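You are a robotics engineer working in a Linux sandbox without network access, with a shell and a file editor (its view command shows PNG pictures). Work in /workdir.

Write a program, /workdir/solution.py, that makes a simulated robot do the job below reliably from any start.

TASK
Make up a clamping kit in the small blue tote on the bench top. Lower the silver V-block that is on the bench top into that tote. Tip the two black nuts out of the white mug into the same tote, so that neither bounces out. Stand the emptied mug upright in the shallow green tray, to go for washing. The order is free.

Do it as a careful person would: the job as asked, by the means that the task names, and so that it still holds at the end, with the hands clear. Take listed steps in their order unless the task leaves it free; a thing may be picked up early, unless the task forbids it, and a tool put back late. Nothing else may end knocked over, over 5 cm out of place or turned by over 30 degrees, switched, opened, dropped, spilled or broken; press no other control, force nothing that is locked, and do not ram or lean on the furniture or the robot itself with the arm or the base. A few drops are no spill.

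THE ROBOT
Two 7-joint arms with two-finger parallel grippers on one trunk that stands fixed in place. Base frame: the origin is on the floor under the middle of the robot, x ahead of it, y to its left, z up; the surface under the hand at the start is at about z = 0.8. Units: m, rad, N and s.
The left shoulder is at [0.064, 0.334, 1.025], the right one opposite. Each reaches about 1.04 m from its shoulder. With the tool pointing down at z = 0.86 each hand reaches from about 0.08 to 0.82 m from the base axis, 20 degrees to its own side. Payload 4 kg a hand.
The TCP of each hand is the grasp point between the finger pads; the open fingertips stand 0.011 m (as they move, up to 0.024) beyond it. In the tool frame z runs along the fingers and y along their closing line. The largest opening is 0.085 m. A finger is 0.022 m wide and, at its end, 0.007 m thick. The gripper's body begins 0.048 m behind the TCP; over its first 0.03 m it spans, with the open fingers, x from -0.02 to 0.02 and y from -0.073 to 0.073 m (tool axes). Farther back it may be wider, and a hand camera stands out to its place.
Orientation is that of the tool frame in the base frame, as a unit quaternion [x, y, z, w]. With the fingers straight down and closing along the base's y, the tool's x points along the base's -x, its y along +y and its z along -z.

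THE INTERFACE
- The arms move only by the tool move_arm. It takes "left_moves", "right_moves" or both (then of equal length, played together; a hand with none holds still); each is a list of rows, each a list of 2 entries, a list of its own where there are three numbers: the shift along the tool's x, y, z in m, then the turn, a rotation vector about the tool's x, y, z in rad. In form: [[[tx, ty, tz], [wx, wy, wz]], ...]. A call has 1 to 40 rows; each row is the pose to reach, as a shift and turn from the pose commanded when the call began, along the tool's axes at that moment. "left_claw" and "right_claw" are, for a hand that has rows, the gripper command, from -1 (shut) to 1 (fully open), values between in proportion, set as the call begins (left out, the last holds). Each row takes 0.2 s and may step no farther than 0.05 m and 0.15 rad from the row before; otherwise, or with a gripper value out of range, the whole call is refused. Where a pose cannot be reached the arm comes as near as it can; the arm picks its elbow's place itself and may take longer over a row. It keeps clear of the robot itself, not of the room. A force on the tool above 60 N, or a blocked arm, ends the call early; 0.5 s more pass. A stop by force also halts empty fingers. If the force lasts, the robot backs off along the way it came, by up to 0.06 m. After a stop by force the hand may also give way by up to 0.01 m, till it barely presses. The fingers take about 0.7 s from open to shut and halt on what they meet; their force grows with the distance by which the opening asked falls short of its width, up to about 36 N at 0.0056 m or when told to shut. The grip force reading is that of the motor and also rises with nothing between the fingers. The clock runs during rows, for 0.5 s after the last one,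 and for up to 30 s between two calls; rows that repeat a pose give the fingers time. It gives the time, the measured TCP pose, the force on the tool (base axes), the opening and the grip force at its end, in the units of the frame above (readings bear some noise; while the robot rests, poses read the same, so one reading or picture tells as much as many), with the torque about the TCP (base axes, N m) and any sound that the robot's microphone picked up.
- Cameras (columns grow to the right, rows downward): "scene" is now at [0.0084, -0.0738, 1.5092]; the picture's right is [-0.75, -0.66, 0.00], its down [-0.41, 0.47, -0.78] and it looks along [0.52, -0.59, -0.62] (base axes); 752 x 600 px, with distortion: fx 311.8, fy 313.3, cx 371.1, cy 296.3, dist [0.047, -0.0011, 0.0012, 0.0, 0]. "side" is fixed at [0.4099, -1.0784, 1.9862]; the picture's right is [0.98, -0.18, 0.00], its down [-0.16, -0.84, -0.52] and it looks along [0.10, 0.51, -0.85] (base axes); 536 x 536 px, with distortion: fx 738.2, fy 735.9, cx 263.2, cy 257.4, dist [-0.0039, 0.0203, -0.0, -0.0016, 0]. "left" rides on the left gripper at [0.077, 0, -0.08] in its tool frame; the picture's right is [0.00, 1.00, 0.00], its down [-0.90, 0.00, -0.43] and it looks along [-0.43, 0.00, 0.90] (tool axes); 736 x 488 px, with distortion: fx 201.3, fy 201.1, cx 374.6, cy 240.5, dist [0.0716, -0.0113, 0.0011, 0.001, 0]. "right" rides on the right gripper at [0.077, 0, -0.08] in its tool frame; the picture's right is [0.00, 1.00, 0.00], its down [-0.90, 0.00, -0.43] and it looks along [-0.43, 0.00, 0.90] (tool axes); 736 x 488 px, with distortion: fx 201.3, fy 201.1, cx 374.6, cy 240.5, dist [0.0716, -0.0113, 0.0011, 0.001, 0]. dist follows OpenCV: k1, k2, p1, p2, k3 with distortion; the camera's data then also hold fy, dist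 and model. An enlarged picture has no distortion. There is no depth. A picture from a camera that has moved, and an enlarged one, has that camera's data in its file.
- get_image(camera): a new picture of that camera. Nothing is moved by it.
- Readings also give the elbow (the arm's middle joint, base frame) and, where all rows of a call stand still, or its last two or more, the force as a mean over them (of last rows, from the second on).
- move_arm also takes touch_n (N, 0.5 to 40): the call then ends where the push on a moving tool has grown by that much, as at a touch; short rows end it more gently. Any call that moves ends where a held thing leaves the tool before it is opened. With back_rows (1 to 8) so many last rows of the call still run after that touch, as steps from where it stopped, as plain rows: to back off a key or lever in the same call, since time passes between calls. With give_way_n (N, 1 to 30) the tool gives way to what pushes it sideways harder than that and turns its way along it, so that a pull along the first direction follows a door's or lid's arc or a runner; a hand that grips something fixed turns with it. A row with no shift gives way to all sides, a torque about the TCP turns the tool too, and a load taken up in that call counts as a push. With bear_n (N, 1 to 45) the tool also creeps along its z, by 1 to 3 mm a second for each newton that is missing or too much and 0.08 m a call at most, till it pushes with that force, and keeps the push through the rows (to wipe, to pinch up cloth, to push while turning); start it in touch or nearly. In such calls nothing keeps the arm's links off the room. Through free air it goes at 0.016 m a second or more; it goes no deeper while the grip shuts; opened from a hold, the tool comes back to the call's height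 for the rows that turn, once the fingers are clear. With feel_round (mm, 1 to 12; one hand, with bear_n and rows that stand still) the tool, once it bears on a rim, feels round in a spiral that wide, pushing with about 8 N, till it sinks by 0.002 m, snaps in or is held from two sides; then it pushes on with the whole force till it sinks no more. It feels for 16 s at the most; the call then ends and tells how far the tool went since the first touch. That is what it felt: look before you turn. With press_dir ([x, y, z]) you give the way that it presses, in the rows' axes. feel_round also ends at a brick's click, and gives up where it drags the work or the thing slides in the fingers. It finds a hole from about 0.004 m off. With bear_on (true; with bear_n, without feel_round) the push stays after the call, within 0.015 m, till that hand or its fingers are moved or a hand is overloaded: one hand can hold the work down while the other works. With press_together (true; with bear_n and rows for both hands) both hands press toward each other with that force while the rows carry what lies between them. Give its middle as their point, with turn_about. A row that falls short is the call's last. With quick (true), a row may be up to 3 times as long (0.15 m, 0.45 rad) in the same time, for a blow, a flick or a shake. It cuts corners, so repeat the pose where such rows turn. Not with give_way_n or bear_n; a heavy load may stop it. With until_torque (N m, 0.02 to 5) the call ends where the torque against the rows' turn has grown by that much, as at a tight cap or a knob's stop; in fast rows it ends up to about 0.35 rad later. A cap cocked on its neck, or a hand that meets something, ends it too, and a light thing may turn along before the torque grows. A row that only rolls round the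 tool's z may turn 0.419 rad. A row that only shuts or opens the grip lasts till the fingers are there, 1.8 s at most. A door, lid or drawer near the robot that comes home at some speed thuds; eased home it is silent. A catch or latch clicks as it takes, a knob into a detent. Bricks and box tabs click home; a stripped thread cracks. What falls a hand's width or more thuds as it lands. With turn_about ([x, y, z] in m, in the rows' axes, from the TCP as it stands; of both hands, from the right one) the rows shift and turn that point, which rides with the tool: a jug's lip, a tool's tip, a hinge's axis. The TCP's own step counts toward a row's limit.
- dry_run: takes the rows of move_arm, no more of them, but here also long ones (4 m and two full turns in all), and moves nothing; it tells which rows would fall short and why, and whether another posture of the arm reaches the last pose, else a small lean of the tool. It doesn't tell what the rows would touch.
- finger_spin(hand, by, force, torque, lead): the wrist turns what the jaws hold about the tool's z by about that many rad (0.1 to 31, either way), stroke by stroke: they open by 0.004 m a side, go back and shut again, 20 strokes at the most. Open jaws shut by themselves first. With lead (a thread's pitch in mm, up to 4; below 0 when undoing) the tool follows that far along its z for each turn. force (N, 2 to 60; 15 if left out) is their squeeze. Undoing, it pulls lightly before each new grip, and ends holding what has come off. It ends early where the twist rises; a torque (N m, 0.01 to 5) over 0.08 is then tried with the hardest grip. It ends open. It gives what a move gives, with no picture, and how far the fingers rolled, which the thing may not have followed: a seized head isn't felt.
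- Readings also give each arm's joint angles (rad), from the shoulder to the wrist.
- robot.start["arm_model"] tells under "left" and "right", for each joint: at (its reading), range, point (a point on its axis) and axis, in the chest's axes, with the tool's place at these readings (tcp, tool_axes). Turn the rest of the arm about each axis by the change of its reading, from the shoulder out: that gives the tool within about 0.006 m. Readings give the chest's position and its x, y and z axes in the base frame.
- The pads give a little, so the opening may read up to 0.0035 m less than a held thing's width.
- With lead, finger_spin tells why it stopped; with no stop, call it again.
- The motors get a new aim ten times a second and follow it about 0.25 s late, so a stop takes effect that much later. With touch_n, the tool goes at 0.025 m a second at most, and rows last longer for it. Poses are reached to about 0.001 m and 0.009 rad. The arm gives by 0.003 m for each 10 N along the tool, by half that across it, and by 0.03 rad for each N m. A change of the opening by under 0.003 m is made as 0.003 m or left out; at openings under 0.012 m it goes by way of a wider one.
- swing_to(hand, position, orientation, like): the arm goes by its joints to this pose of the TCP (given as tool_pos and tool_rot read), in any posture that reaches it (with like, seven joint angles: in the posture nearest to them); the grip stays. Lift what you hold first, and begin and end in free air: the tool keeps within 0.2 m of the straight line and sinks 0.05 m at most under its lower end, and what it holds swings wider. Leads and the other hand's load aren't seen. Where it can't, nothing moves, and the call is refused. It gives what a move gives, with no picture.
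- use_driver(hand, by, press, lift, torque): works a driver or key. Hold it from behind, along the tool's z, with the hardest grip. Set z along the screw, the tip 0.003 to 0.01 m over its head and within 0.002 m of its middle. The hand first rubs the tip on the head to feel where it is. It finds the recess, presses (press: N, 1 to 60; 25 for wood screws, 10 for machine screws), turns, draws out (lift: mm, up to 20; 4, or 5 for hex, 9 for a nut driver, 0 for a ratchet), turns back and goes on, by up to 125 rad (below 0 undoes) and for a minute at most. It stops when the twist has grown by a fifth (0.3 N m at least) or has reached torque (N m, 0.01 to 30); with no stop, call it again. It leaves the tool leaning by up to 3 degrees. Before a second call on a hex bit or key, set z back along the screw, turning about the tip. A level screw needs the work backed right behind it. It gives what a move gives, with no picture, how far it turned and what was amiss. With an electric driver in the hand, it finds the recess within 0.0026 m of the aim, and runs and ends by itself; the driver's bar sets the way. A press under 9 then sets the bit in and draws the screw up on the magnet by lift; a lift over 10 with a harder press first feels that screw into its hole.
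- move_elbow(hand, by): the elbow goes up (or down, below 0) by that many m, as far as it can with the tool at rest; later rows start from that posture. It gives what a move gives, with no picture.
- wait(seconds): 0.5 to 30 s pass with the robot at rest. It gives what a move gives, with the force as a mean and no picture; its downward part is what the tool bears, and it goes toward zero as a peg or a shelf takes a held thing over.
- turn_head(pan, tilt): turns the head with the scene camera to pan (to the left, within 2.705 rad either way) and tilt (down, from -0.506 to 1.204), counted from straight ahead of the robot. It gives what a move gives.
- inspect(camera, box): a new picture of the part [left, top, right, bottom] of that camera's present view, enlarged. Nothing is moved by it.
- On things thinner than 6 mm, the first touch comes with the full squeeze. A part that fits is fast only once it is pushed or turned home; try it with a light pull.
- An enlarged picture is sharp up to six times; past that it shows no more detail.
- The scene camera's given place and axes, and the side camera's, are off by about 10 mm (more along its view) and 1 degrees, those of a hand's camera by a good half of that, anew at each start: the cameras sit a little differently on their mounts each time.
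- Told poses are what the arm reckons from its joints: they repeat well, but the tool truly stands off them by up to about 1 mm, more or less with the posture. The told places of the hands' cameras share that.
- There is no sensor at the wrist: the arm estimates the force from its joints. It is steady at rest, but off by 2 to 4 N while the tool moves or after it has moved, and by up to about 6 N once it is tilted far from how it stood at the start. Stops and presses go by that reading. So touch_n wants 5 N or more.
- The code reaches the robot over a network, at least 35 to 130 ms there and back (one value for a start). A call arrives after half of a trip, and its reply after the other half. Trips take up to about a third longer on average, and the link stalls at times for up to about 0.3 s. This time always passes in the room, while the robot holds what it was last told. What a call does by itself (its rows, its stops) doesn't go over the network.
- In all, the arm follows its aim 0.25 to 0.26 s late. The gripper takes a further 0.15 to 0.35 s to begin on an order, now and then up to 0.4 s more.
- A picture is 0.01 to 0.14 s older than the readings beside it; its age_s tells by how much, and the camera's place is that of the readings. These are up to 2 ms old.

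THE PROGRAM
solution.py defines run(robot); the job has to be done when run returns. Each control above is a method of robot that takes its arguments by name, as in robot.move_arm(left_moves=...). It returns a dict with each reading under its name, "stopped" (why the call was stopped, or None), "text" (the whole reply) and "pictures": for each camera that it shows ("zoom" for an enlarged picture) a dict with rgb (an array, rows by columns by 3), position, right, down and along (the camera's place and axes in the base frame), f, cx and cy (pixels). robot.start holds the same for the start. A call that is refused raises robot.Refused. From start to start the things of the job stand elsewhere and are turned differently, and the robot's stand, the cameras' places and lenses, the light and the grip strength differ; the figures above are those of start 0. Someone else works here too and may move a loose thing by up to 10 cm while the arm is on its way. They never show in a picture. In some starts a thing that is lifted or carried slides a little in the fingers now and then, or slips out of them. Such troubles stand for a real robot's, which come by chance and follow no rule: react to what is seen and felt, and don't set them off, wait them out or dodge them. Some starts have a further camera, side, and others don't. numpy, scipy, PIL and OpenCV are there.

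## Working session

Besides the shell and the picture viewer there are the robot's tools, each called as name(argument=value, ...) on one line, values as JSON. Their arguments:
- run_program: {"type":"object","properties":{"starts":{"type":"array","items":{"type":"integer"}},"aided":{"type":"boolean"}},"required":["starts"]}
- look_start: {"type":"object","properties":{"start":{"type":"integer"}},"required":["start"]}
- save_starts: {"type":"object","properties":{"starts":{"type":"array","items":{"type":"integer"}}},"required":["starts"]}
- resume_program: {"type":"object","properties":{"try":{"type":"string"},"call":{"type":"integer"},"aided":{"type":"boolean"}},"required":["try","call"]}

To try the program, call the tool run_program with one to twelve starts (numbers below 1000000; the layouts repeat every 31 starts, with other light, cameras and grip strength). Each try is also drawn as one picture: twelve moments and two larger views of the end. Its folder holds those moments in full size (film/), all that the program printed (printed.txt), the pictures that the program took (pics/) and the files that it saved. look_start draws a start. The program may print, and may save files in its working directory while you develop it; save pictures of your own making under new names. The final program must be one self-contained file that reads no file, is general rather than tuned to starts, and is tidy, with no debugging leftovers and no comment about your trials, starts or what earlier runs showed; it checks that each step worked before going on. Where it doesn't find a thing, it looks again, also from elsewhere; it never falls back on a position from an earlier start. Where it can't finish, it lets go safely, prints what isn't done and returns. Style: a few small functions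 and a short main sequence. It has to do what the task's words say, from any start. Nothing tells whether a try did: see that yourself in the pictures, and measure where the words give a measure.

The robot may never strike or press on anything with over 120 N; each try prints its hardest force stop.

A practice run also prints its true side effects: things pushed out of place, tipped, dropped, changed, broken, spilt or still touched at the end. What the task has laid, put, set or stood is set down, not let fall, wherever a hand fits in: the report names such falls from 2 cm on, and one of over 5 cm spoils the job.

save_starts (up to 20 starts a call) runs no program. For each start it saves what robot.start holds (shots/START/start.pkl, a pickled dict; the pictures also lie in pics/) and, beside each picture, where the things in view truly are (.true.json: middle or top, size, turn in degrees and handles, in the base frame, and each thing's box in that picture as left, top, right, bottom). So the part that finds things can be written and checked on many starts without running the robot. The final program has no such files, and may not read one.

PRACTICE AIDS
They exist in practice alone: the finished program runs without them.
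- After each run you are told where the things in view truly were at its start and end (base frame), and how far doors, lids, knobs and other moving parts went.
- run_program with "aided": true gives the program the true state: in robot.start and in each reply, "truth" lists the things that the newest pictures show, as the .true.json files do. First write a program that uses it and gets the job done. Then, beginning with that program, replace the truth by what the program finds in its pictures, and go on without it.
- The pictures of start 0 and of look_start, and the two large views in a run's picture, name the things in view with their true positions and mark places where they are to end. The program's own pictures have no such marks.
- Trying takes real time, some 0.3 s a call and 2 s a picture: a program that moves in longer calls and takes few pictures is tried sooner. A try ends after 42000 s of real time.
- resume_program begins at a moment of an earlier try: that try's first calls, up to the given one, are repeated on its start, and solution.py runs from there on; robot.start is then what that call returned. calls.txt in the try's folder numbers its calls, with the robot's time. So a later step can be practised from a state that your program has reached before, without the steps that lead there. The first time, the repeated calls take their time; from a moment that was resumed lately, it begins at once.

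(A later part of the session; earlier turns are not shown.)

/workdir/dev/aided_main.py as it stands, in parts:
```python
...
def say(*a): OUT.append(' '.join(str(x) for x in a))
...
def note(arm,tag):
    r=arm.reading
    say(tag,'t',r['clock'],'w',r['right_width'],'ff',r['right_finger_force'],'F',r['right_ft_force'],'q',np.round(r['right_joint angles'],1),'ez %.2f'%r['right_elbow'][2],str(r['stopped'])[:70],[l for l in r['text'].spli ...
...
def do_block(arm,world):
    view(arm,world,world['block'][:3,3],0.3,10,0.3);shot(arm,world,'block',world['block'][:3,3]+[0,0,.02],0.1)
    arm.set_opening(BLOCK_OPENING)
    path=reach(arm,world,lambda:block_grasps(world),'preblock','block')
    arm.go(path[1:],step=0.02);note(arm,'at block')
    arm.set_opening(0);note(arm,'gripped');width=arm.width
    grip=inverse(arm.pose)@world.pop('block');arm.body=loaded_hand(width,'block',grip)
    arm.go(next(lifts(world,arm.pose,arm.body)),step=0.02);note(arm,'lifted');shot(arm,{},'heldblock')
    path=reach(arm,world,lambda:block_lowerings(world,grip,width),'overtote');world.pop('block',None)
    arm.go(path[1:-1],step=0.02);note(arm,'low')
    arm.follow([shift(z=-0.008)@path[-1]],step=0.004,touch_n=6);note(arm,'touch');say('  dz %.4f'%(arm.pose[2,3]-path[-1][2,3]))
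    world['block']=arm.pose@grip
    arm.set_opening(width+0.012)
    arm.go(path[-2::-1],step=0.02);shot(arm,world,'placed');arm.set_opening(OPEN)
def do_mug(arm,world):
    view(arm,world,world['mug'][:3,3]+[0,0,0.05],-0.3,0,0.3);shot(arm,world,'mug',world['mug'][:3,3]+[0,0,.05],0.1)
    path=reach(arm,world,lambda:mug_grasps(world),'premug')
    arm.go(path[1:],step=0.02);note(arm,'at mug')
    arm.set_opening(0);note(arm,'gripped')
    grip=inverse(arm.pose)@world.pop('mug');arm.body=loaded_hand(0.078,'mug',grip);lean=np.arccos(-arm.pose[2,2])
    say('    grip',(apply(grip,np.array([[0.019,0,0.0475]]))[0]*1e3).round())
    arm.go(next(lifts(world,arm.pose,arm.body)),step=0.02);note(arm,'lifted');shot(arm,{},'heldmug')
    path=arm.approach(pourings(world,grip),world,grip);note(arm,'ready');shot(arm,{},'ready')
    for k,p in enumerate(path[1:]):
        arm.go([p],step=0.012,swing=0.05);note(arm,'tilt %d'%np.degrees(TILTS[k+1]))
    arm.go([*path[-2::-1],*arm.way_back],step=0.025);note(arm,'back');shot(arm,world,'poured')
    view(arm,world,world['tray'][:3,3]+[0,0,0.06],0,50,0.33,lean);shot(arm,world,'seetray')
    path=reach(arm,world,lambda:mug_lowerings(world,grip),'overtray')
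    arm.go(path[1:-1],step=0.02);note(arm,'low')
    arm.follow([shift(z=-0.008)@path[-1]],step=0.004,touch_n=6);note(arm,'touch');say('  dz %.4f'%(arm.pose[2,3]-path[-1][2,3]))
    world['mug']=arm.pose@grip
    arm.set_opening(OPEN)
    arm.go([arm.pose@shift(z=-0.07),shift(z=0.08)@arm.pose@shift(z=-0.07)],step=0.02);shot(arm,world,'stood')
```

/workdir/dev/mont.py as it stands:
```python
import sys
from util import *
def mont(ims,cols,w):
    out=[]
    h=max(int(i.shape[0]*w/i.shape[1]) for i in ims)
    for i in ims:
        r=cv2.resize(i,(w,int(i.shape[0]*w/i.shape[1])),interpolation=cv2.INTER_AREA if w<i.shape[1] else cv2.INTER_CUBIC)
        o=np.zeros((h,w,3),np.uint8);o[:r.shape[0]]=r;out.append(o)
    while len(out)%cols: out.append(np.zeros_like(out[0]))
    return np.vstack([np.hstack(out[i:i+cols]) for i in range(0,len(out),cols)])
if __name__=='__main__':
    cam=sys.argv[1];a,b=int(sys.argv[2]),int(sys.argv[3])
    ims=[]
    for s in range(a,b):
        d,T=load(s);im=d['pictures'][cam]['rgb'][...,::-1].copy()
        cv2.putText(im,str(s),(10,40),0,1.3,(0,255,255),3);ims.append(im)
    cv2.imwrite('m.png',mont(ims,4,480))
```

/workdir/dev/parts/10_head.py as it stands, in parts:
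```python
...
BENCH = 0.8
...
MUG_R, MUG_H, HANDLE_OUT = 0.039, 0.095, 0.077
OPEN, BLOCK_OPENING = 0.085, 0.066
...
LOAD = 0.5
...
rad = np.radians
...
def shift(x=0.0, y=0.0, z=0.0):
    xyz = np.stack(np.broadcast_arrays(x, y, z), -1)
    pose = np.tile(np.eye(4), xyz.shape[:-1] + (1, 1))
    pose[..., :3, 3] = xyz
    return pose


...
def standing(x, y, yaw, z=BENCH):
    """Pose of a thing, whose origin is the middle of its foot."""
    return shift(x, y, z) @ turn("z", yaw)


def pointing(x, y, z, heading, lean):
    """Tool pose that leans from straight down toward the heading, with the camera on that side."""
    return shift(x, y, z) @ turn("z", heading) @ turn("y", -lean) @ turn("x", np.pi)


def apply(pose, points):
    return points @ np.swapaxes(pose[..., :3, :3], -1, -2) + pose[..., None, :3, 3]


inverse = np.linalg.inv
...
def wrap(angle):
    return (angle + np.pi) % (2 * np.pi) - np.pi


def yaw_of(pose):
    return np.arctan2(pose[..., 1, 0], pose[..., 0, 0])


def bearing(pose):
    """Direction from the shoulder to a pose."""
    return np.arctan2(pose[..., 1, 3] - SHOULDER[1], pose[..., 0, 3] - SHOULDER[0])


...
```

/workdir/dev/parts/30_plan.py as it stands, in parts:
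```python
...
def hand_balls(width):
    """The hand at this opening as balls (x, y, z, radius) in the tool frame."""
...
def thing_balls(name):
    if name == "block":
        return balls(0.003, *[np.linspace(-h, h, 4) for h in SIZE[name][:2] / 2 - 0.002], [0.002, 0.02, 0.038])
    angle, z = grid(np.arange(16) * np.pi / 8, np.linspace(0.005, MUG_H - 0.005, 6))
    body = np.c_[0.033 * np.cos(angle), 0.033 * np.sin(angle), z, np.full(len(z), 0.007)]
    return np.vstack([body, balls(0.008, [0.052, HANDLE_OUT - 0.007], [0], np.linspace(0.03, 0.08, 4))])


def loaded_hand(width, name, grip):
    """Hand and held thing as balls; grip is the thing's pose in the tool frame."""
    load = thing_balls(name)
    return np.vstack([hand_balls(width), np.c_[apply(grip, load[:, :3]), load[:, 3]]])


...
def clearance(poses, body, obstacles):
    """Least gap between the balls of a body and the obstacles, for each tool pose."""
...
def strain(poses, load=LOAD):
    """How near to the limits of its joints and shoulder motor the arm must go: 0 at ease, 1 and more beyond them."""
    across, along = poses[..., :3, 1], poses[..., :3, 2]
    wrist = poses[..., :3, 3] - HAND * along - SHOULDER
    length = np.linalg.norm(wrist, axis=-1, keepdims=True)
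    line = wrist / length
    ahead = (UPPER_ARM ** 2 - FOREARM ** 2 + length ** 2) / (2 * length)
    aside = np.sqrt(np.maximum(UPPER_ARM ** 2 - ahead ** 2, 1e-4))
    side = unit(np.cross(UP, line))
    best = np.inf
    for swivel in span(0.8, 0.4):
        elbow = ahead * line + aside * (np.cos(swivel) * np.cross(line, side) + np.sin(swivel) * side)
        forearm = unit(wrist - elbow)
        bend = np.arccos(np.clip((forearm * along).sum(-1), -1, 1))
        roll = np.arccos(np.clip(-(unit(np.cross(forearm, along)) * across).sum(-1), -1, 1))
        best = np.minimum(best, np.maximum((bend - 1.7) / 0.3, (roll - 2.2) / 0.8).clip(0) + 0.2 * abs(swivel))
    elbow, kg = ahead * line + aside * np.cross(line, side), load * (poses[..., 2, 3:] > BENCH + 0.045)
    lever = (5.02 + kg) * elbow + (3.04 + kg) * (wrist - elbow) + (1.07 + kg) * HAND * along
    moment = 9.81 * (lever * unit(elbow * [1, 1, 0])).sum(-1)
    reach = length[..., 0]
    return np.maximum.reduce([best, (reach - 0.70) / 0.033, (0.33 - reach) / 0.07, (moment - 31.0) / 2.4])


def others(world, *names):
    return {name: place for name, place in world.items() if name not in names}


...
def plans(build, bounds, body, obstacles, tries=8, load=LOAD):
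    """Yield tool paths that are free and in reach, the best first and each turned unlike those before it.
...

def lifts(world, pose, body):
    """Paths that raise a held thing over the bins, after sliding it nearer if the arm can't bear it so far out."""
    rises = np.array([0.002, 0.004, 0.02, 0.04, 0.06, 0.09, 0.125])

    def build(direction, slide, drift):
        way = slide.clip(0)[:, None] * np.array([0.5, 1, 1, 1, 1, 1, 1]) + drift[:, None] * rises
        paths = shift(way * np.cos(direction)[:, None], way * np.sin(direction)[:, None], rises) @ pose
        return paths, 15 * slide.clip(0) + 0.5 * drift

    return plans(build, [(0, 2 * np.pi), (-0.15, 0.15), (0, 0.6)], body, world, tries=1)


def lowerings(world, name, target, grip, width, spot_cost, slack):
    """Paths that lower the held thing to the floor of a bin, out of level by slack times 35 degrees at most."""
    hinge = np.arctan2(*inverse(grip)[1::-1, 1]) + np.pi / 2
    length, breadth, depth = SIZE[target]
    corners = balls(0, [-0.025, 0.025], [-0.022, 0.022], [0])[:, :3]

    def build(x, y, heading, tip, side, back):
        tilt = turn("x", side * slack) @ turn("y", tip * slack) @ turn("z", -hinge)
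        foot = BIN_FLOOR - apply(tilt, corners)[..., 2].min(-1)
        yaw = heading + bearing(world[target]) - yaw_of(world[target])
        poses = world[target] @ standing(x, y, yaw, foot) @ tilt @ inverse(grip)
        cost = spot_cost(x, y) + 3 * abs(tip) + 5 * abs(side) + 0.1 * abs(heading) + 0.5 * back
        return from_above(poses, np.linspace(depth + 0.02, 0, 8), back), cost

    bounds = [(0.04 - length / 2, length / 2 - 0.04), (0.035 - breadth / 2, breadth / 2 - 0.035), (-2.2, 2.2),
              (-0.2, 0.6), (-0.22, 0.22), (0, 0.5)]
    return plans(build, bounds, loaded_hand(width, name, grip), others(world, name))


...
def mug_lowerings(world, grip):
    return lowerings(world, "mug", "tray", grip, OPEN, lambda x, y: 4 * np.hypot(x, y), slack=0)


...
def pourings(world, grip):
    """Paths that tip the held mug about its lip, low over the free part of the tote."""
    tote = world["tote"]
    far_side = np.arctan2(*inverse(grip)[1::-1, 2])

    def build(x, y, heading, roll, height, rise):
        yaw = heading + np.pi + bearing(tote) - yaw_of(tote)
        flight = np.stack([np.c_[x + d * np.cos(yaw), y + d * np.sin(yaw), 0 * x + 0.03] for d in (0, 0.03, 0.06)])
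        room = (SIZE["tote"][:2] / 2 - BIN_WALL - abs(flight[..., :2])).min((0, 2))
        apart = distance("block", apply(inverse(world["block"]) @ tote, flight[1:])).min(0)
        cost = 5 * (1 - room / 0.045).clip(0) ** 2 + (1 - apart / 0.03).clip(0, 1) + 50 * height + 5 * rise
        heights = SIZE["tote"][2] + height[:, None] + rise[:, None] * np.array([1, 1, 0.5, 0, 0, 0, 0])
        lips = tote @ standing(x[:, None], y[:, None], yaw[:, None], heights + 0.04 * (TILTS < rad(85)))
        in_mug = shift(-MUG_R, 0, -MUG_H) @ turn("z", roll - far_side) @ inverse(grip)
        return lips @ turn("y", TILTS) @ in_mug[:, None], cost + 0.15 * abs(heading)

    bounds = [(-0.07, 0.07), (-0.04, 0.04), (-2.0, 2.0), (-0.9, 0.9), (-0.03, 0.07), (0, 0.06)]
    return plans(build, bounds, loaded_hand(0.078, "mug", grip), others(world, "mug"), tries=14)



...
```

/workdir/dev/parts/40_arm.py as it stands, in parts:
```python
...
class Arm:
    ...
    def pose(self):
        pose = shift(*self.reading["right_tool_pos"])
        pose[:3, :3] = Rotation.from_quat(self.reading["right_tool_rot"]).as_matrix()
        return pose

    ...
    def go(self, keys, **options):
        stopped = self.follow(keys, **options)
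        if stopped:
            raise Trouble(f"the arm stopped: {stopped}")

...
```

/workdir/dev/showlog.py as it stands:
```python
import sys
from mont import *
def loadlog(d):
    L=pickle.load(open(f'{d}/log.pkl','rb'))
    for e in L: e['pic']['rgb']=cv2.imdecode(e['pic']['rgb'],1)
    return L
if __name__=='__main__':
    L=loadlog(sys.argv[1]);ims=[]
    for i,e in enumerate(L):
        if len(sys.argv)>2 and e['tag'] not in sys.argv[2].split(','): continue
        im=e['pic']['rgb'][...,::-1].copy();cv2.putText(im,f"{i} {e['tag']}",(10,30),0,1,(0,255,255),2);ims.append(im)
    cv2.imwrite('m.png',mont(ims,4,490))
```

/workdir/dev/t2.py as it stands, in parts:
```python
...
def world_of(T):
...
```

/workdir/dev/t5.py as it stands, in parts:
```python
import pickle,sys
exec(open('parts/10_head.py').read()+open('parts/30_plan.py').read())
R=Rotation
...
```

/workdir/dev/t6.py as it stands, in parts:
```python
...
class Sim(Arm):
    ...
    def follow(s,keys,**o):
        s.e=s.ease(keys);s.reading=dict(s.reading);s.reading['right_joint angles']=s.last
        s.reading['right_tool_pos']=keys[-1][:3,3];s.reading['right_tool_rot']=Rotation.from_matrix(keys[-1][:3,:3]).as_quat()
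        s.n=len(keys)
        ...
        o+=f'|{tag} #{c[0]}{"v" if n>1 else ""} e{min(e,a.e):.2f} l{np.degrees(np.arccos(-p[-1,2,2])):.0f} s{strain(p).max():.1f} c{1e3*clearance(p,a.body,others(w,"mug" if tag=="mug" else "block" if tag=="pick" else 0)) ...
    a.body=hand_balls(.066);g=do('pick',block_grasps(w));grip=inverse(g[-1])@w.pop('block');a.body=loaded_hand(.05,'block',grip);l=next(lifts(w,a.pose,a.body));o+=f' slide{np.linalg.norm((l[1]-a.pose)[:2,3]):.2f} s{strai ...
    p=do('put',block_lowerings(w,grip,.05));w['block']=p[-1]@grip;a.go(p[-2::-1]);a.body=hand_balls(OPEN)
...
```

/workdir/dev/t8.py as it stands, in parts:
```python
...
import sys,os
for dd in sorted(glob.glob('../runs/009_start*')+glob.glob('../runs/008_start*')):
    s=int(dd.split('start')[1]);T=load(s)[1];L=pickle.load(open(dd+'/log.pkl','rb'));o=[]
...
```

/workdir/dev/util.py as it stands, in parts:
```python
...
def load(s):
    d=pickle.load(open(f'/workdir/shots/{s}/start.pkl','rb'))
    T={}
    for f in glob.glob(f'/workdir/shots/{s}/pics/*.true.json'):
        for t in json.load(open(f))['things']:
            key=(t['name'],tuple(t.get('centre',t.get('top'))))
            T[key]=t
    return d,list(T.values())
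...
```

```bash
cd /workdir/dev; python3 - <<'E'
s=open('parts/30_plan.py').read()
s=s.replace("elbow, kg = ahead * line + aside * np.cross(line, side), load * (poses[..., 2, 3:] > BENCH + 0.045)","elbow, kg = ahead * line + aside * np.cross(line, side), np.asarray(load)[..., None]")
old=s[s.index("def lifts("):s.index("def lowerings(")]
new='''def lift(world, pose, body):
    """A path that raises a held thing over the bins, after sliding it nearer if the arm can't bear it so far out."""
    rises = np.array([0, 0.001, 0.002, 0.003, 0.004, 0.02, 0.04, 0.06, 0.09, 0.125])

    def build(direction, slide, drift):
        way = slide.clip(0)[:, None] * (rises / 0.004).clip(0, 1) + drift[:, None] * rises
        paths = shift(way * np.cos(direction)[:, None], way * np.sin(direction)[:, None], rises) @ pose
        return paths, 30 * slide.clip(0) + 0.5 * drift

    found = plans(build, [(0, 2 * np.pi), (-0.15, 0.15), (0, 0.6)], body, world, tries=1, load=LOAD * (rises > 0.01))
    return next(found, shift(z=rises) @ pose)[4:]


'''
s=s.replace(old,new)
s=s.replace("    return plans(build, bounds, loaded_hand(width, name, grip), others(world, name))","    return plans(build, bounds, loaded_hand(width, name, grip), others(world, name), load=np.linspace(LOAD, 0.15, 8))")
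s=s.replace("others(world, \"mug\"), tries=14)","others(world, \"mug\"), tries=14, load=0.4)")
open('parts/30_plan.py','w').write(s)
s=open('t6.py').read()
s=s.replace("next(lifts(w,a.pose,a.body))","lift(w,a.pose,a.body)").replace("(l[1]-a.pose)","(l[0]-a.pose)")
open('t6.py','w').write(s)
s=open('aided_main.py').read()
s=s.replace("next(lifts(world,arm.pose,arm.body))","lift(world,arm.pose,arm.body)")
s=s.replace("""    arm.go(path[1:-1],step=0.02);note(arm,'low')
    arm.follow([shift(z=-0.008)@path[-1]],step=0.004,touch_n=6);note(arm,'touch');say('  dz %.4f'%(arm.pose[2,3]-path[-1][2,3]))""","""    say('   stop',arm.follow([*path[1:],shift(z=-0.008)@path[-1]],step=0.01,touch_n=7));note(arm,'touch');say('  dz',(arm.pose-path[-1])[:3,3].round(4))""")
open('aided_main.py','w').write(s)
E
export OMP_NUM_THREADS=1; (python3 t6.py '[2,9,11,22]' > a.txt 2>&1 &) ; python3 t6.py '[20,30]' > b.txt 2>&1; sleep 5; cat a.txt b.txt
```

```text
 2|pick #1 e0.33 l41 s0.9 c53 slide0.00 s0.8 c76|put #1 e0.38 l17 s0.0 c13|mug #1 e0.19 l50 s0.3 c6|pour #1v e0.47 l82 s0.0 c10|tray #1 e0.65 l50 s0.1 c16 t9
 9|pick #1 e0.39 l49 s0.9 c52 slide0.00 s0.8 c58|put #1 e0.65 l16 s0.1 c11|mug #1 e0.18 l56 s0.2 c46|pour #1v e0.14 l74 s0.0 c12|tray #1v e0.15 l56 s0.2 c16 t10
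11|pick #1 e0.19 l17 s1.3 c10 slide0.01 s1.1 c2|put #1 e0.60 l13 s0.0 c15|mug #1 e0.31 l56 s0.2 c108|pour #9v e0.19 l76 s0.0 c11|tray #2 e0.48 l56 s0.0 c18 t23
20|pick #3v e0.12 l61 s2.2 c7 slide0.12 s1.0 c23|put #1 e0.19 l32 s1.9 c1|mug #1 e0.40 l56 s0.2 c72|pour #2v e0.25 l84 s0.7 c13|tray #1 e0.38 l56 s0.2 c15 t17
30|pick #2 e0.19 l45 s1.9 c61 slide0.05 s1.0 c18|put #1 e0.17 l36 s1.9 c4|mug #1 e0.15 l56 s0.2 c152|pour #9v e0.01 l87 s1.0 c12|tray #1 e0.36 l56 s0.8 c16 t23
```

```bash
cd /workdir/dev; cat parts/10_head.py parts/30_plan.py parts/40_arm.py aided_main.py > ../solution.py; cat > rep.sh <<'E'
for d in "$@"; do echo "== $d"; grep -E "RETRY|TROUBLE|~~|held|dz|heard|Error|Refused|trouble|stop " $d/out.txt | sed -E 's/ t [0-9.]+ w.*ez/ ez/;s/stopped in row//;s/\(right hand\)//;s/; the commanded.*//;s/the force on the tool changed by as much as was asked/touch/' | grep -v '^ *~*\^' | cut -c1-150 | tr '\n' ';' | sed 's/  */ /g;s/held //g;s/vee block/B/g'; echo; done
E
```

```text
(no output)
```

run_program(starts=[20,30,22,40,37,56], aided=true)

```text
start 20: the program ran to its end; ended at 119 s after 71 calls; force stops 0; side effects: none; picture: runs/013_start20/film.png
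truly, at the start (base frame, m): vee block middle [1.003, -0.099, 0.82], turned 117.0 degrees; small parts tote middle [0.942, -0.284, 0.85], turned -34.0 degrees; mug middle [0.746, -0.166, 0.847], turned -45.0 degrees; tee nut middle [0.745, -0.164, 0.816], turned -45.0 degrees; flange nut middle [0.722, -0.142, 0.815], turned -45.0 degrees; finished parts tote top [0.649, 0.154, 0.805], turned 123.0 degrees; die block middle [0.559, -0.119, 0.81], turned -46.0 degrees; die block middle [0.493, -0.054, 0.81], turned -45.0 degrees; die block middle [0.366, 0.072, 0.81], turned -48.0 degrees; die block middle [0.43, 0.009, 0.81], turned -43.0 degrees; die block middle [0.424, 0.128, 0.81], turned -43.0 degrees; die block middle [0.486, 0.066, 0.81], turned -42.0 degrees; die block middle [0.615, -0.063, 0.81], turned -41.0 degrees
truly, at the end (base frame, m): vee block middle [0.957, -0.272, 0.825], turned 98.0 degrees; small parts tote middle [0.942, -0.283, 0.85], turned -34.0 degrees; mug middle [0.672, 0.143, 0.852], turned -63.0 degrees; tee nut middle [0.91, -0.216, 0.814], turned 166.0 degrees; flange nut middle [0.904, -0.308, 0.817], turned -51.0 degrees; finished parts tote top [0.649, 0.154, 0.805], turned 123.0 degrees; die block middle [0.615, -0.063, 0.81], turned -41.0 degrees; die block middle [0.559, -0.119, 0.81], turned -46.0 degrees; grinding room bench first drawer middle [0.695, -0.134, 0.671], slid to 0.0 (shut 0.0, open 0.372); grey rag middle [1.001, -0.628, 0.807], its own corners [[0.991, -0.567, 0.801], [1.063, -0.606, 0.809], [1.089, -0.691, 0.801], [0.921, -0.656, 0.761]], 62% lying open
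truly, parts that move: grinding room bench first drawer slides from 0 (shut) to 372 (open) mm: 0 at the start, 0 to 0 on the way, 0 at the end

start 30: the program ran to its end; ended at 117 s after 71 calls; force stops 0; side effects: none; picture: runs/013_start30/film.png
truly, at the start (base frame, m): vee block middle [0.938, -0.065, 0.82], turned 165.0 degrees; small parts tote middle [0.934, -0.309, 0.85], turned 45.0 degrees; mug middle [0.735, -0.154, 0.847], turned -45.0 degrees; flange nut middle [0.711, -0.131, 0.815], turned -45.0 degrees; finished parts tote top [0.747, 0.207, 0.805], turned -20.0 degrees; die block middle [0.355, 0.084, 0.81], turned -48.0 degrees; die block middle [0.411, 0.14, 0.81], turned -43.0 degrees; die block middle [0.418, 0.021, 0.81], turned -43.0 degrees; die block middle [0.474, 0.078, 0.81], turned -42.0 degrees; die block middle [0.481, -0.042, 0.81], turned -45.0 degrees; die block middle [0.537, 0.015, 0.81], turned -44.0 degrees; die block middle [0.547, -0.107, 0.81], turned -46.0 degrees
truly, at the end (base frame, m): vee block middle [0.955, -0.304, 0.825], turned -175.0 degrees; small parts tote middle [0.934, -0.31, 0.85], turned 45.0 degrees; mug middle [0.742, 0.202, 0.852], turned 15.0 degrees; tee nut middle [0.886, -0.345, 0.814], turned -57.0 degrees; flange nut middle [0.908, -0.297, 0.813], turned -169.0 degrees; finished parts tote top [0.747, 0.207, 0.805], turned -20.0 degrees; die block middle [0.602, -0.051, 0.81], turned -41.0 degrees; die block middle [0.547, -0.107, 0.81], turned -46.0 degrees; grinding room bench first drawer middle [0.695, -0.134, 0.671], slid to 0.0 (shut 0.0, open 0.372); grey rag middle [1.001, -0.628, 0.807], its own corners [[0.991, -0.567, 0.801], [1.063, -0.606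, 0.809], [1.089, -0.691, 0.801], [0.921, -0.656, 0.761]], 62% lying open
truly, parts that move: grinding room bench first drawer slides from 0 (shut) to 372 (open) mm: 0 at the start, 0 to 0 on the way, 0 at the end

start 22: the program ran to its end; ended at 114 s after 71 calls; force stops 0; side effects: none; picture: runs/013_start22/film.png
truly, at the start (base frame, m): vee block middle [0.782, -0.479, 0.82], turned -5.0 degrees; small parts tote middle [0.8, -0.751, 0.85], turned -158.0 degrees; mug middle [0.629, -0.438, 0.847], turned -90.0 degrees; tee nut middle [0.629, -0.436, 0.816], turned -90.0 degrees; flange nut middle [0.629, -0.404, 0.815], turned -90.0 degrees; finished parts tote top [0.786, -0.119, 0.805], turned -94.0 degrees; die block middle [0.531, -0.272, 0.81], turned -91.0 degrees; die block middle [0.529, -0.001, 0.81], turned -93.0 degrees
truly, at the end (base frame, m): vee block middle [0.82, -0.764, 0.825], turned -22.0 degrees; small parts tote middle [0.8, -0.748, 0.85], turned -159.0 degrees; mug middle [0.788, -0.125, 0.852], turned -34.0 degrees; tee nut middle [0.734, -0.727, 0.816], turned 135.0 degrees; flange nut middle [0.821, -0.692, 0.817], turned -164.0 degrees; finished parts tote top [0.786, -0.119, 0.805], turned -94.0 degrees; grinding wheel middle [0.66, -1.1, 0.84], turned -10.0 degrees; grinding wheel middle [0.66, -1.1, 0.824], turned -50.0 degrees; grey rag middle [0.363, -0.853, 0.807], its own corners [[0.399, -0.802, 0.801], [0.423, -0.88, 0.809], [0.381, -0.958, 0.801], [0.287, -0.815, 0.761]], 62% lying open; grinding wheel middle [0.66, -1.1, 0.808], turned -90.0 degrees
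truly, parts that move: grinding room bench first drawer slides from 0 (shut) to 372 (open) mm: 0 at the start, 0 to 0 on the way, 0 at the end; grinding room bench second drawer slides from 0 (shut) to 372 (open) mm: 0 at the start, 0 to 0 on the way, 0 at the end

start 40: the program ran to its end; ended at 128 s after 71 calls; force stops 0; side effects: none; picture: runs/013_start40/film.png
truly, at the start (base frame, m): vee block middle [0.861, -0.688, 0.82], turned 77.0 degrees; small parts tote middle [0.387, -0.588, 0.85], turned 31.0 degrees; mug middle [0.51, -0.396, 0.847], turned -90.0 degrees; flange nut middle [0.51, -0.362, 0.815], turned -90.0 degrees; finished parts tote top [0.747, -0.433, 0.805], turned 180.0 degrees; die block middle [0.49, -0.048, 0.81], turned -88.0 degrees; die block middle [0.49, 0.04, 0.81], turned -88.0 degrees; die block middle [0.41, -0.049, 0.81], turned -88.0 degrees; die block middle [0.41, 0.041, 0.81], turned -93.0 degrees; die block middle [0.49, -0.136, 0.81], turned -89.0 degrees; die block middle [0.41, -0.137, 0.81], turned -90.0 degrees; die block middle [0.49, -0.229, 0.81], turned -86.0 degrees; die block middle [0.411, -0.23, 0.81], turned -91.0 degrees
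truly, at the end (base frame, m): vee block middle [0.369, -0.595, 0.825], turned -5.0 degrees; small parts tote middle [0.387, -0.588, 0.85], turned 31.0 degrees; mug middle [0.769, -0.442, 0.852], turned -31.0 degrees; tee nut middle [0.362, -0.548, 0.817], turned 118.0 degrees; flange nut middle [0.421, -0.515, 0.816], turned 24.0 degrees; finished parts tote top [0.747, -0.433, 0.805], turned 180.0 degrees; grey rag middle [0.363, -0.853, 0.807], its own corners [[0.399, -0.802, 0.801], [0.423, -0.88, 0.809], [0.381, -0.958, 0.801], [0.287, -0.815, 0.761]], 62% lying open; die block middle [0.411, -0.23, 0.81], turned -91.0 degrees; die block middle [0.49, -0.229, 0.81], turned -86.0 degrees
truly, parts that move: grinding room bench first drawer slides from 0 (shut) to 372 (open) mm: 0 at the start, 0 to 0 on the way, 0 at the end; grinding room bench second drawer slides from 0 (shut) to 372 (open) mm: 0 at the start, 0 to 0 on the way, 0 at the end

start 37: the program ran to its end; ended at 135 s after 77 calls; force stops 0; side effects: mug1 tipped; mug1 was dropped, not set down; picture: runs/013_start37/film.png
truly, at the start (base frame, m): vee block middle [0.747, -0.521, 0.82], turned -124.0 degrees; small parts tote middle [0.405, -0.634, 0.85], turned 42.0 degrees; mug middle [0.571, -0.438, 0.847], turned -90.0 degrees; tee nut middle [0.571, -0.436, 0.816], turned -90.0 degrees; flange nut middle [0.571, -0.404, 0.815], turned -90.0 degrees; finished parts tote top [0.791, -0.224, 0.805], turned -69.0 degrees; die block middle [0.472, -0.091, 0.81], turned -89.0 degrees; die block middle [0.471, -0.001, 0.81], turned -93.0 degrees; die block middle [0.472, -0.179, 0.81], turned -90.0 degrees; die block middle [0.551, -0.09, 0.81], turned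 -88.0 degrees; die block middle [0.551, -0.002, 0.81], turned -88.0 degrees; die block middle [0.552, -0.179, 0.81], turned -89.0 degrees; die block middle [0.473, -0.272, 0.81], turned -91.0 degrees; die block middle [0.552, -0.271, 0.81], turned -86.0 degrees
truly, at the end (base frame, m): vee block middle [0.418, -0.624, 0.825], turned -108.0 degrees; small parts tote middle [0.405, -0.634, 0.85], turned 42.0 degrees; mug middle [0.774, -0.276, 0.836], turned -108.0 degrees; tee nut middle [0.793, -0.27, 0.823], turned 61.0 degrees; flange nut middle [0.737, -0.243, 0.819], turned 76.0 degrees; finished parts tote top [0.798, -0.222, 0.805], turned -68.0 degrees; grey rag middle [0.363, -0.853, 0.807], its own corners [[0.399, -0.802, 0.801], [0.423, -0.88, 0.809], [0.381, -0.958, 0.801], [0.287, -0.815, 0.761]], 62% lying open; die block middle [0.473, -0.272, 0.81], turned -91.0 degrees; die block middle [0.552, -0.271, 0.81], turned -86.0 degrees
truly, parts that move: grinding room bench first drawer slides from 0 (shut) to 372 (open) mm: 0 at the start, 0 to 0 on the way, 0 at the end; grinding room bench second drawer slides from 0 (shut) to 372 (open) mm: 0 at the start, 0 to 0 on the way, 0 at the end

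start 56: the program ran to its end; ended at 119 s after 73 calls; force stops 0; side effects: mug1 tipped; picture: runs/013_start56/film.png
truly, at the start (base frame, m): vee block middle [0.712, -0.752, 0.82], turned 136.0 degrees; small parts tote middle [0.567, -0.657, 0.85], turned -72.0 degrees; mug middle [0.426, -0.438, 0.847], turned -90.0 degrees; tee nut middle [0.426, -0.436, 0.816], turned -90.0 degrees; flange nut middle [0.426, -0.404, 0.815], turned -90.0 degrees; finished parts tote top [0.753, -0.257, 0.805], turned -79.0 degrees; die block middle [0.406, -0.09, 0.81], turned -88.0 degrees; die block middle [0.405, -0.002, 0.81], turned -88.0 degrees; die block middle [0.326, -0.091, 0.81], turned -89.0 degrees; die block middle [0.406, -0.179, 0.81], turned -89.0 degrees; die block middle [0.325, -0.001, 0.81], turned -93.0 degrees; die block middle [0.326, -0.179, 0.81], turned -90.0 degrees; die block middle [0.406, -0.271, 0.81], turned -86.0 degrees; die block middle [0.327, -0.272, 0.81], turned -91.0 degrees
truly, at the end (base frame, m): vee block middle [0.586, -0.674, 0.825], turned 161.0 degrees; small parts tote middle [0.567, -0.657, 0.85], turned -72.0 degrees; mug middle [0.784, -0.299, 0.871], turned -95.0 degrees; tee nut middle [0.788, -0.308, 0.834], turned -122.0 degrees; flange nut middle [0.805, -0.288, 0.827], turned -162.0 degrees; finished parts tote top [0.753, -0.257, 0.805], turned -79.0 degrees; grey rag middle [0.363, -0.853, 0.807], its own corners [[0.399, -0.802, 0.801], [0.423, -0.88, 0.809], [0.381, -0.958, 0.801], [0.287, -0.815, 0.761]], 62% lying open; die block middle [0.406, -0.271, 0.81], turned -86.0 degrees
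truly, parts that move: grinding room bench first drawer slides from 0 (shut) to 372 (open) mm: 0 at the start, 0 to 0 on the way, 0 at the end; grinding room bench second drawer slides from 0 (shut) to 372 (open) mm: 0 at the start, 0 to 0 on the way, 0 at the end
```

```bash
cd /workdir/runs; bash ../dev/rep.sh 013_start{20,30,22,40,37,56}; sed -n '/at mug/,$p' 013_start37/out.txt | cut -c1-130; cd ../dev; python3 - <<'E'
from showlog import *
ims=[]
for r in ('013_start37','013_start56','009_start2'):
    for e in loadlog('../runs/'+r):
        if e['tag'] in('heldmug','ready','poured','overtray'):
            im=e['pic']['rgb'][...,::-1].copy();cv2.putText(im,f"{r} {e['tag']}",(10,30),0,1,(0,255,255),2);ims.append(im)
cv2.imwrite('m.png',mont(ims,4,490))
E
```

```text
== 013_start20
 heldblock B [-9. 1. 11.] 1; overtote B [-8. 2. 11.] 25; stop 15 : touch; dz [-0.0005 0.0001 0.0014]; heldmug mug [-12. 13. 27.] 0; ready mug [-12. 13. 27.] 80;tilt 106 ez 1.26 None ['heard: thud']; poured mug [-11. 12. 26.] 0; seetray mug [-11. 13. 28.] 0; overtray mug [-12. 13. 26.] 0; stop 15 : touch; dz [-0.0005 0.0005 0. ];
== 013_start30
 heldblock B [-6. -0. 13.] 0; overtote B [-7. 0. 15.] 14; stop 15 : touch; dz [ 0.0003 -0.0011 0.0006]; heldmug mug [-12. 13. 28.] 0; ready mug [-10. 14. 29.] 79;tilt 106 ez 1.26 None ['heard: thud, thud']; poured mug [-11. 13. 30.] 4; seetray mug [-16. 13. 32.] 3; overtray mug [-16. 13. 32.] 3; stop 15 : touch; dz [-0.0004 0.0001 0.0081];
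== 013_start22
 heldblock B [-4. -0. 14.] 0; overtote B [-4. 0. 14.] 10; stop 16 : touch; dz [ 0.0013 -0.0007 -0.0001]; heldmug mug [-8. 11. 29.] 0; ready mug [-9. 9. 33.] 78;tilt 122 ez 1.23 None ['heard: thud']; ~~ poured small parts tote (array([ 0.8 , -0.751, 0.85 ]), -158.0, 'ready') -> [ 0.8 -0.748 0.85 ] -159.0 0; poured mug [-8. 9. 34.] 3; seetray mug [-7. 8. 34.] 3; overtray mug [-8. 9. 34.] 3; stop 15 : touch; dz [0.0004 0.0002 0.0044];
== 013_start40
 heldblock B [-5. -0. 13.] 0; overtote B [-5. 0. 13.] 34; stop 15 : touch; dz [-0.0007 -0.0006 -0.0003]; heldmug mug [-9. 9. 30.] 0; ready mug [-8. 8. 30.] 80;tilt 114 ez 1.40 None ['heard: thud, thud']; poured mug [-10. 10. 30.] 0; seetray mug [-10. 9. 30.] 0; overtray mug [-9. 9. 30.] 0; stop 15 : touch; dz [0.0005 0.0001 0.0002];
== 013_start37
 heldblock B [-1. -0. 12.] 0; overtote B [-0. -0. 11.] 0; stop 15 : touch; dz [ 0.0001 0.0001 -0.0005]; heldmug mug [-9. 10. 30.] 0; ready mug [27. 7. 31.] 31; poured mug [29. 8. 29.] 54; seetray mug [30. 8. 30.] 54; overtray mug [29. 8. 29.] 54; stop 9 : touch; dz [-0.001 -0.0017 0.0463]; ~~ stood finished parts tote (array([ 0.791, -0.224, 0.84 ]), -69.0, 'overtray') -> [ 0.798 -0.222 0.805] -68.0 None;
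== 013_start56
 heldblock B [ 1. -0. 20.] 0; overtote B [ 1. -0. 21.] 2; stop 15 : touch; dz [ 0.0001 -0. 0.0029]; heldmug mug [-9. 6. 31.] 0; ready mug [14. 7. 35.] 46; poured mug [35. 9. 23.] 63; seetray mug [36. 9. 23.] 63; overtray mug [36. 8. 23.] 63; stop None; dz [-0.0005 0.0004 -0.0075]; stood mug [-37. 18. 153.] 49; final mug [ 0. -417. 187.] 49;
at mug t 66.1 w 0.0851 ff 0.0 F [-0.8, 0.1, 0.4] q [ 1.   1.   1.1  2.1  0.8  0.2 -2.1] ez 1.24 None []
gripped t 68.1 w 0.0784 ff 21.6 F [-0.5, 0.4, 0.8] q [ 1.   1.   1.1  2.1  0.8  0.2 -2.1] ez 1.24 None []
    grip [-9. 11. 29.]
lifted t 72.2 w 0.0784 ff 22.4 F [-0.3, 1.2, -4.9] q [ 1.   0.6  1.   2.   0.8  0.5 -1.9] ez 1.36 None []
    held heldmug mug [-9. 10. 30.] 0
ready t 94.9 w 0.0771 ff 18.8 F [-1.4, 0.2, -2.9] q [ 0.2  0.8  1.3  1.5  2.8 -1.4 -1. ] ez 1.31 None []
    held ready mug [27.  7. 31.] 31
tilt 90 t 96.4 w 0.0771 ff 21.4 F [-2.3, 0.6, -0.8] q [ 0.3  1.   1.4  1.6  2.8 -1.3 -1.1] ez 1.25 None []
tilt 98 t 97.5 w 0.0771 ff 21.9 F [-0.1, -0.1, -0.9] q [ 0.4  1.1  1.5  1.6  2.7 -1.2 -1.1] ez 1.20 None []
tilt 106 t 98.7 w 0.0771 ff 22.1 F [0.3, -0.3, 2.1] q [ 0.4  1.2  1.5  1.6  2.8 -1.2 -1.2] ez 1.15 None []
tilt 114 t 99.8 w 0.0771 ff 21.6 F [0.4, -0.5, 0.9] q [ 0.5  1.4  1.6  1.6  2.8 -1.3 -1.2] ez 1.10 None []
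tilt 122 t 101.0 w 0.0771 ff 21.3 F [-1.1, 0.1, -2.1] q [ 0.5  1.5  1.6  1.5  2.8 -1.3 -1.3] ez 1.05 None []
tilt 130 t 102.3 w 0.0771 ff 21.6 F [-1.6, 0.1, -0.4] q [ 0.5  1.6  1.7  1.5  2.8 -1.4 -1.3] ez 0.99 None []
back t 112.4 w 0.0771 ff 21.6 F [-1.4, -0.1, -5.0] q [ 1.   0.6  1.   2.   0.8  0.5 -1.9] ez 1.36 None []
    held poured mug [29.  8. 29.] 54
    held seetray mug [30.  8. 30.] 54
    held overtray mug [29.  8. 29.] 54
   stop stopped in row 9 (right hand): the force on the tool changed by as much as was asked; the commanded pose now lies on the r
touch t 126.1 w 0.0771 ff 21.4 F [-1.1, 0.7, -4.8] q [ 0.9  1.1  1.2  1.5  1.5 -0.3 -2.5] ez 1.19 stopped in row 9 (right hand): t
  dz [-0.001  -0.0017  0.0463]
   ~~ stood finished parts tote (array([ 0.791, -0.224,  0.84 ]), -69.0, 'overtray') -> [ 0.798 -0.222  0.805] -68.0 None
DONE [('tee nut', [0.793, -0.27, 0.823]), ('flange nut', [0.737, -0.243, 0.819])]
```

View /workdir/dev/m.png

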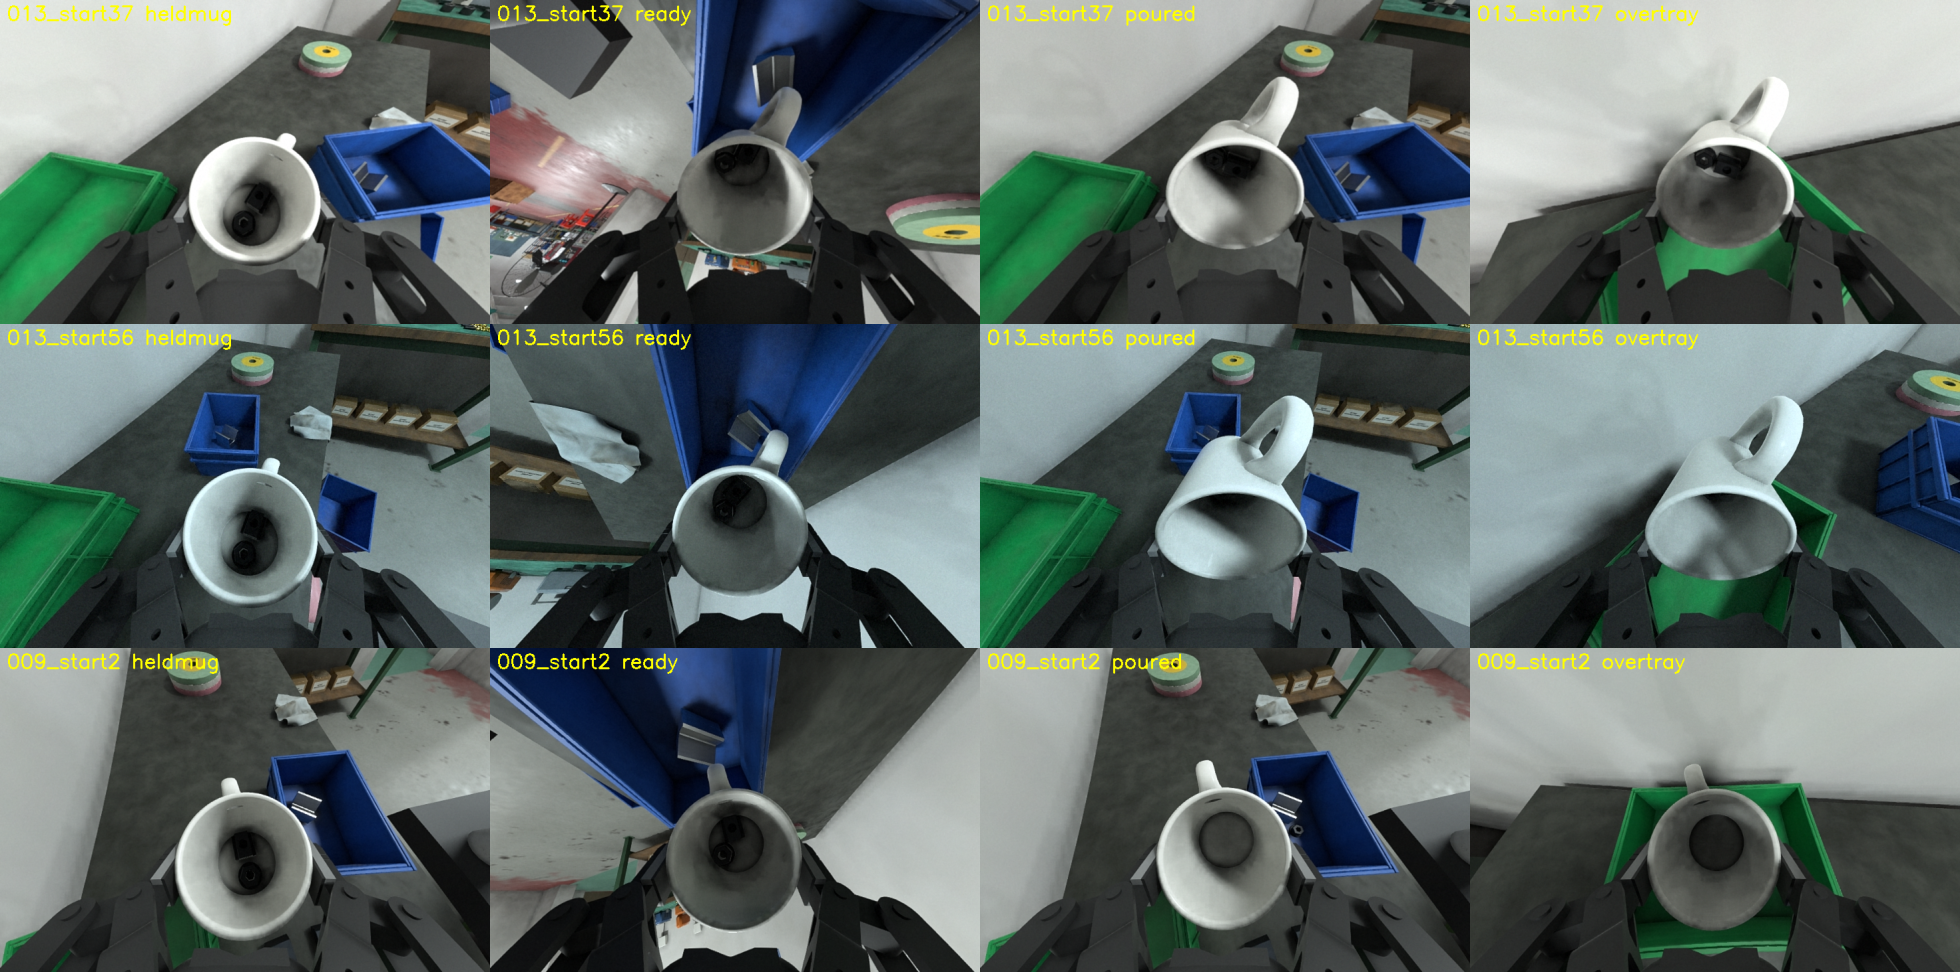

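```bash
cd /workdir/dev; grep -h "^gripped" ../runs/0{08,09,13}_*/out.txt ../runs/008*/printed.txt 2>/dev/null | awk '{printf "%s ",$7}'; echo; cat > t10.py <<'E'
import t2
from t2 import *
def deep(world):
    mug=world['mug']
    def build(heading,lean,depth):
        short=0.0425-0.048*np.sin(lean)+0.02*np.cos(lean)
        poses=standing(mug[0,3],mug[1,3],heading+bearing(mug),mug[2,3]+MUG_H-depth)@pointing(-short,0,0,0,lean)
        back=np.array([0.08,0.08,0.06,0.04,0.02,0])
        paths=shift(z=np.array([0.06,0,0,0,0,0]))@poses[:,None]@shift(z=-back)
        return paths,4*abs(rad(69)-lean)+0.3*abs(heading)+100*abs(depth-0.046)
    return plans(build,[(-2.6,2.6),rad([62,76]),(0.04,0.05)],hand_balls(OPEN),{**others(world,'mug'),'handle':mug},load=0)
for s in eval(sys.argv[1]):
    w=world_of(load(s)[1]);w['block']=w['tote']@shift(0.02,0,0.005)
    g=next(deep(w),None)
    if g is None: print(s,'no grasp');continue
    deg=lambda p:(round(np.degrees(wrap(yaw_of(p)-bearing(p)))),round(np.degrees(np.arccos(-p[2,2]))))
    hb=hand_balls(OPEN);low=(apply(g[-1],hb[:,:3])[:,2]-hb[:,3]).min()
    o=f"{s} {deg(g[-1])} z{g[-1,2,3]:.3f} low{low:.3f} c{clearance(g,hb,{**others(w,'mug'),'handle':w['mug']}).min()*1e3:.0f} s{strain(g).max():.1f}"
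    grip=inverse(g[-1])@w['mug']
    p=next(pourings(w,grip),None)
    if p is not None:
        m=p[3]@grip;o+=f"|pour z{apply(m,thing_balls('mug')[5:96:6,:3])[:,2].min()-.008:.3f} c{clearance(p,loaded_hand(.078,'mug',grip),others(w,'mug')).min()*1e3:.0f} s{strain(p).max():.1f}"
    p=next(mug_lowerings(w,grip),None)
    if p is not None: o+=f"|tray{deg(p[-1])} c{clearance(p,loaded_hand(OPEN,'mug',grip),others(w,'mug')).min()*1e3:.0f} s{strain(p).max():.1f}"
    print(o,flush=True)
E
export OMP_NUM_THREADS=1; python3 t10.py 'range(16)' > a.txt 2>&1 & python3 t10.py 'range(16,31)' > b.txt 2>&1; wait; cat a.txt b.txt
```

```text
32.7 33.1 27.0 26.7 27.2 28.5 28.7 27.7 27.7 40.7 41.2 36.6 36.6 36.4 33.8 33.3 38.9 38.1 42.9 43.0 42.5 40.6 43.5 43.5 39.2 39.7 34.1 34.7 21.9 21.6 44.1 43.0 20.8 20.9 33.2 27.9 38.3 38.2 36.6 36.3 
0 (-75, 69) z0.849 low0.826 c41 s0.2|pour z0.890 c15 s0.0|tray(-29, 69) c11 s0.2
1 (-70, 69) z0.849 low0.826 c26 s0.2|pour z0.890 c14 s0.3|tray(1, 69) c11 s0.2
2 (-83, 65) z0.849 low0.833 c-2 s0.1|pour z0.898 c14 s0.0|tray(-62, 65) c14 s0.2
3 (-76, 69) z0.849 low0.826 c40 s0.2|pour z0.891 c14 s0.0|tray(34, 69) c10 s0.4
4 (-71, 69) z0.849 low0.826 c41 s0.2|pour z0.906 c14 s0.0|tray(24, 69) c11 s0.2
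5 (-77, 69) z0.849 low0.826 c42 s0.2|pour z0.890 c14 s0.1|tray(71, 69) c11 s0.1
6 (-69, 69) z0.849 low0.826 c40 s0.2|pour z0.891 c15 s0.0|tray(70, 69) c11 s0.6
7 (-72, 69) z0.849 low0.826 c35 s0.2|pour z0.896 c15 s0.4|tray(-72, 69) c11 s0.2
8 (-74, 69) z0.849 low0.826 c16 s0.3|pour z0.891 c14 s0.2|tray(-67, 69) c10 s0.2
9 (-73, 69) z0.849 low0.826 c32 s0.2|pour z0.889 c14 s0.1|tray(-19, 69) c11 s0.2
10 (-76, 69) z0.849 low0.826 c41 s0.2|pour z0.892 c14 s0.0|tray(6, 69) c10 s0.2
11 (-77, 69) z0.849 low0.826 c46 s0.2|pour z0.892 c15 s0.0|tray(-64, 69) c10 s0.1
12 (-76, 69) z0.849 low0.826 c18 s0.3|pour z0.892 c14 s0.0|tray(16, 69) c10 s0.3
13 (-77, 69) z0.849 low0.826 c46 s0.3|pour z0.892 c14 s0.0|tray(80, 69) c10 s0.0
14 (-74, 69) z0.849 low0.826 c34 s0.2|pour z0.903 c14 s0.0|tray(-30, 69) c11 s0.2
15 (-76, 69) z0.849 low0.826 c45 s0.2|pour z0.892 c14 s0.2|tray(69, 69) c10 s0.1
16 (-78, 69) z0.849 low0.826 c45 s0.3|pour z0.892 c14 s0.1|tray(-55, 69) c10 s0.3
17 (-75, 69) z0.849 low0.826 c38 s0.2|pour z0.892 c15 s0.2|tray(78, 69) c11 s0.5
18 (-59, 69) z0.849 low0.826 c14 s0.7|pour z0.891 c15 s0.0|tray(26, 69) c11 s0.4
19 (-71, 69) z0.849 low0.826 c41 s0.2|pour z0.891 c13 s0.0|tray(46, 69) c11 s0.2
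20 (-10, 69) z0.849 low0.826 c16 s0.3|pour z0.904 c15 s0.6|tray(65, 69) c11 s0.8
21 (-67, 69) z0.849 low0.826 c15 s0.4|pour z0.890 c14 s0.2|tray(-75, 69) c11 s0.1
22 (-64, 69) z0.849 low0.826 c29 s0.2|pour z0.903 c14 s0.6|tray(40, 69) c11 s0.1
23 (-44, 69) z0.849 low0.826 c5 s0.9|pour z0.900 c15 s0.0|tray(51, 69) c10 s0.6
24 (-74, 69) z0.849 low0.826 c16 s0.2|pour z0.894 c14 s0.0|tray(-32, 69) c11 s0.3
25 (-77, 69) z0.849 low0.826 c46 s0.3|pour z0.890 c14 s0.0|tray(-50, 69) c10 s0.2
26 (-75, 69) z0.849 low0.826 c44 s0.2|pour z0.893 c15 s0.2|tray(-16, 69) c10 s0.2
27 (-75, 69) z0.849 low0.826 c38 s0.2|pour z0.890 c14 s0.0|tray(17, 69) c11 s0.2
28 (-61, 69) z0.849 low0.826 c16 s0.4|pour z0.894 c15 s0.1|tray(-28, 69) c11 s0.3
29 (-73, 69) z0.849 low0.826 c16 s0.3|pour z0.905 c14 s0.0|tray(-37, 69) c11 s0.4
30 (-11, 69) z0.849 low0.826 c16 s0.3|pour z0.906 c14 s0.7|tray(-24, 69) c8 s1.5
```

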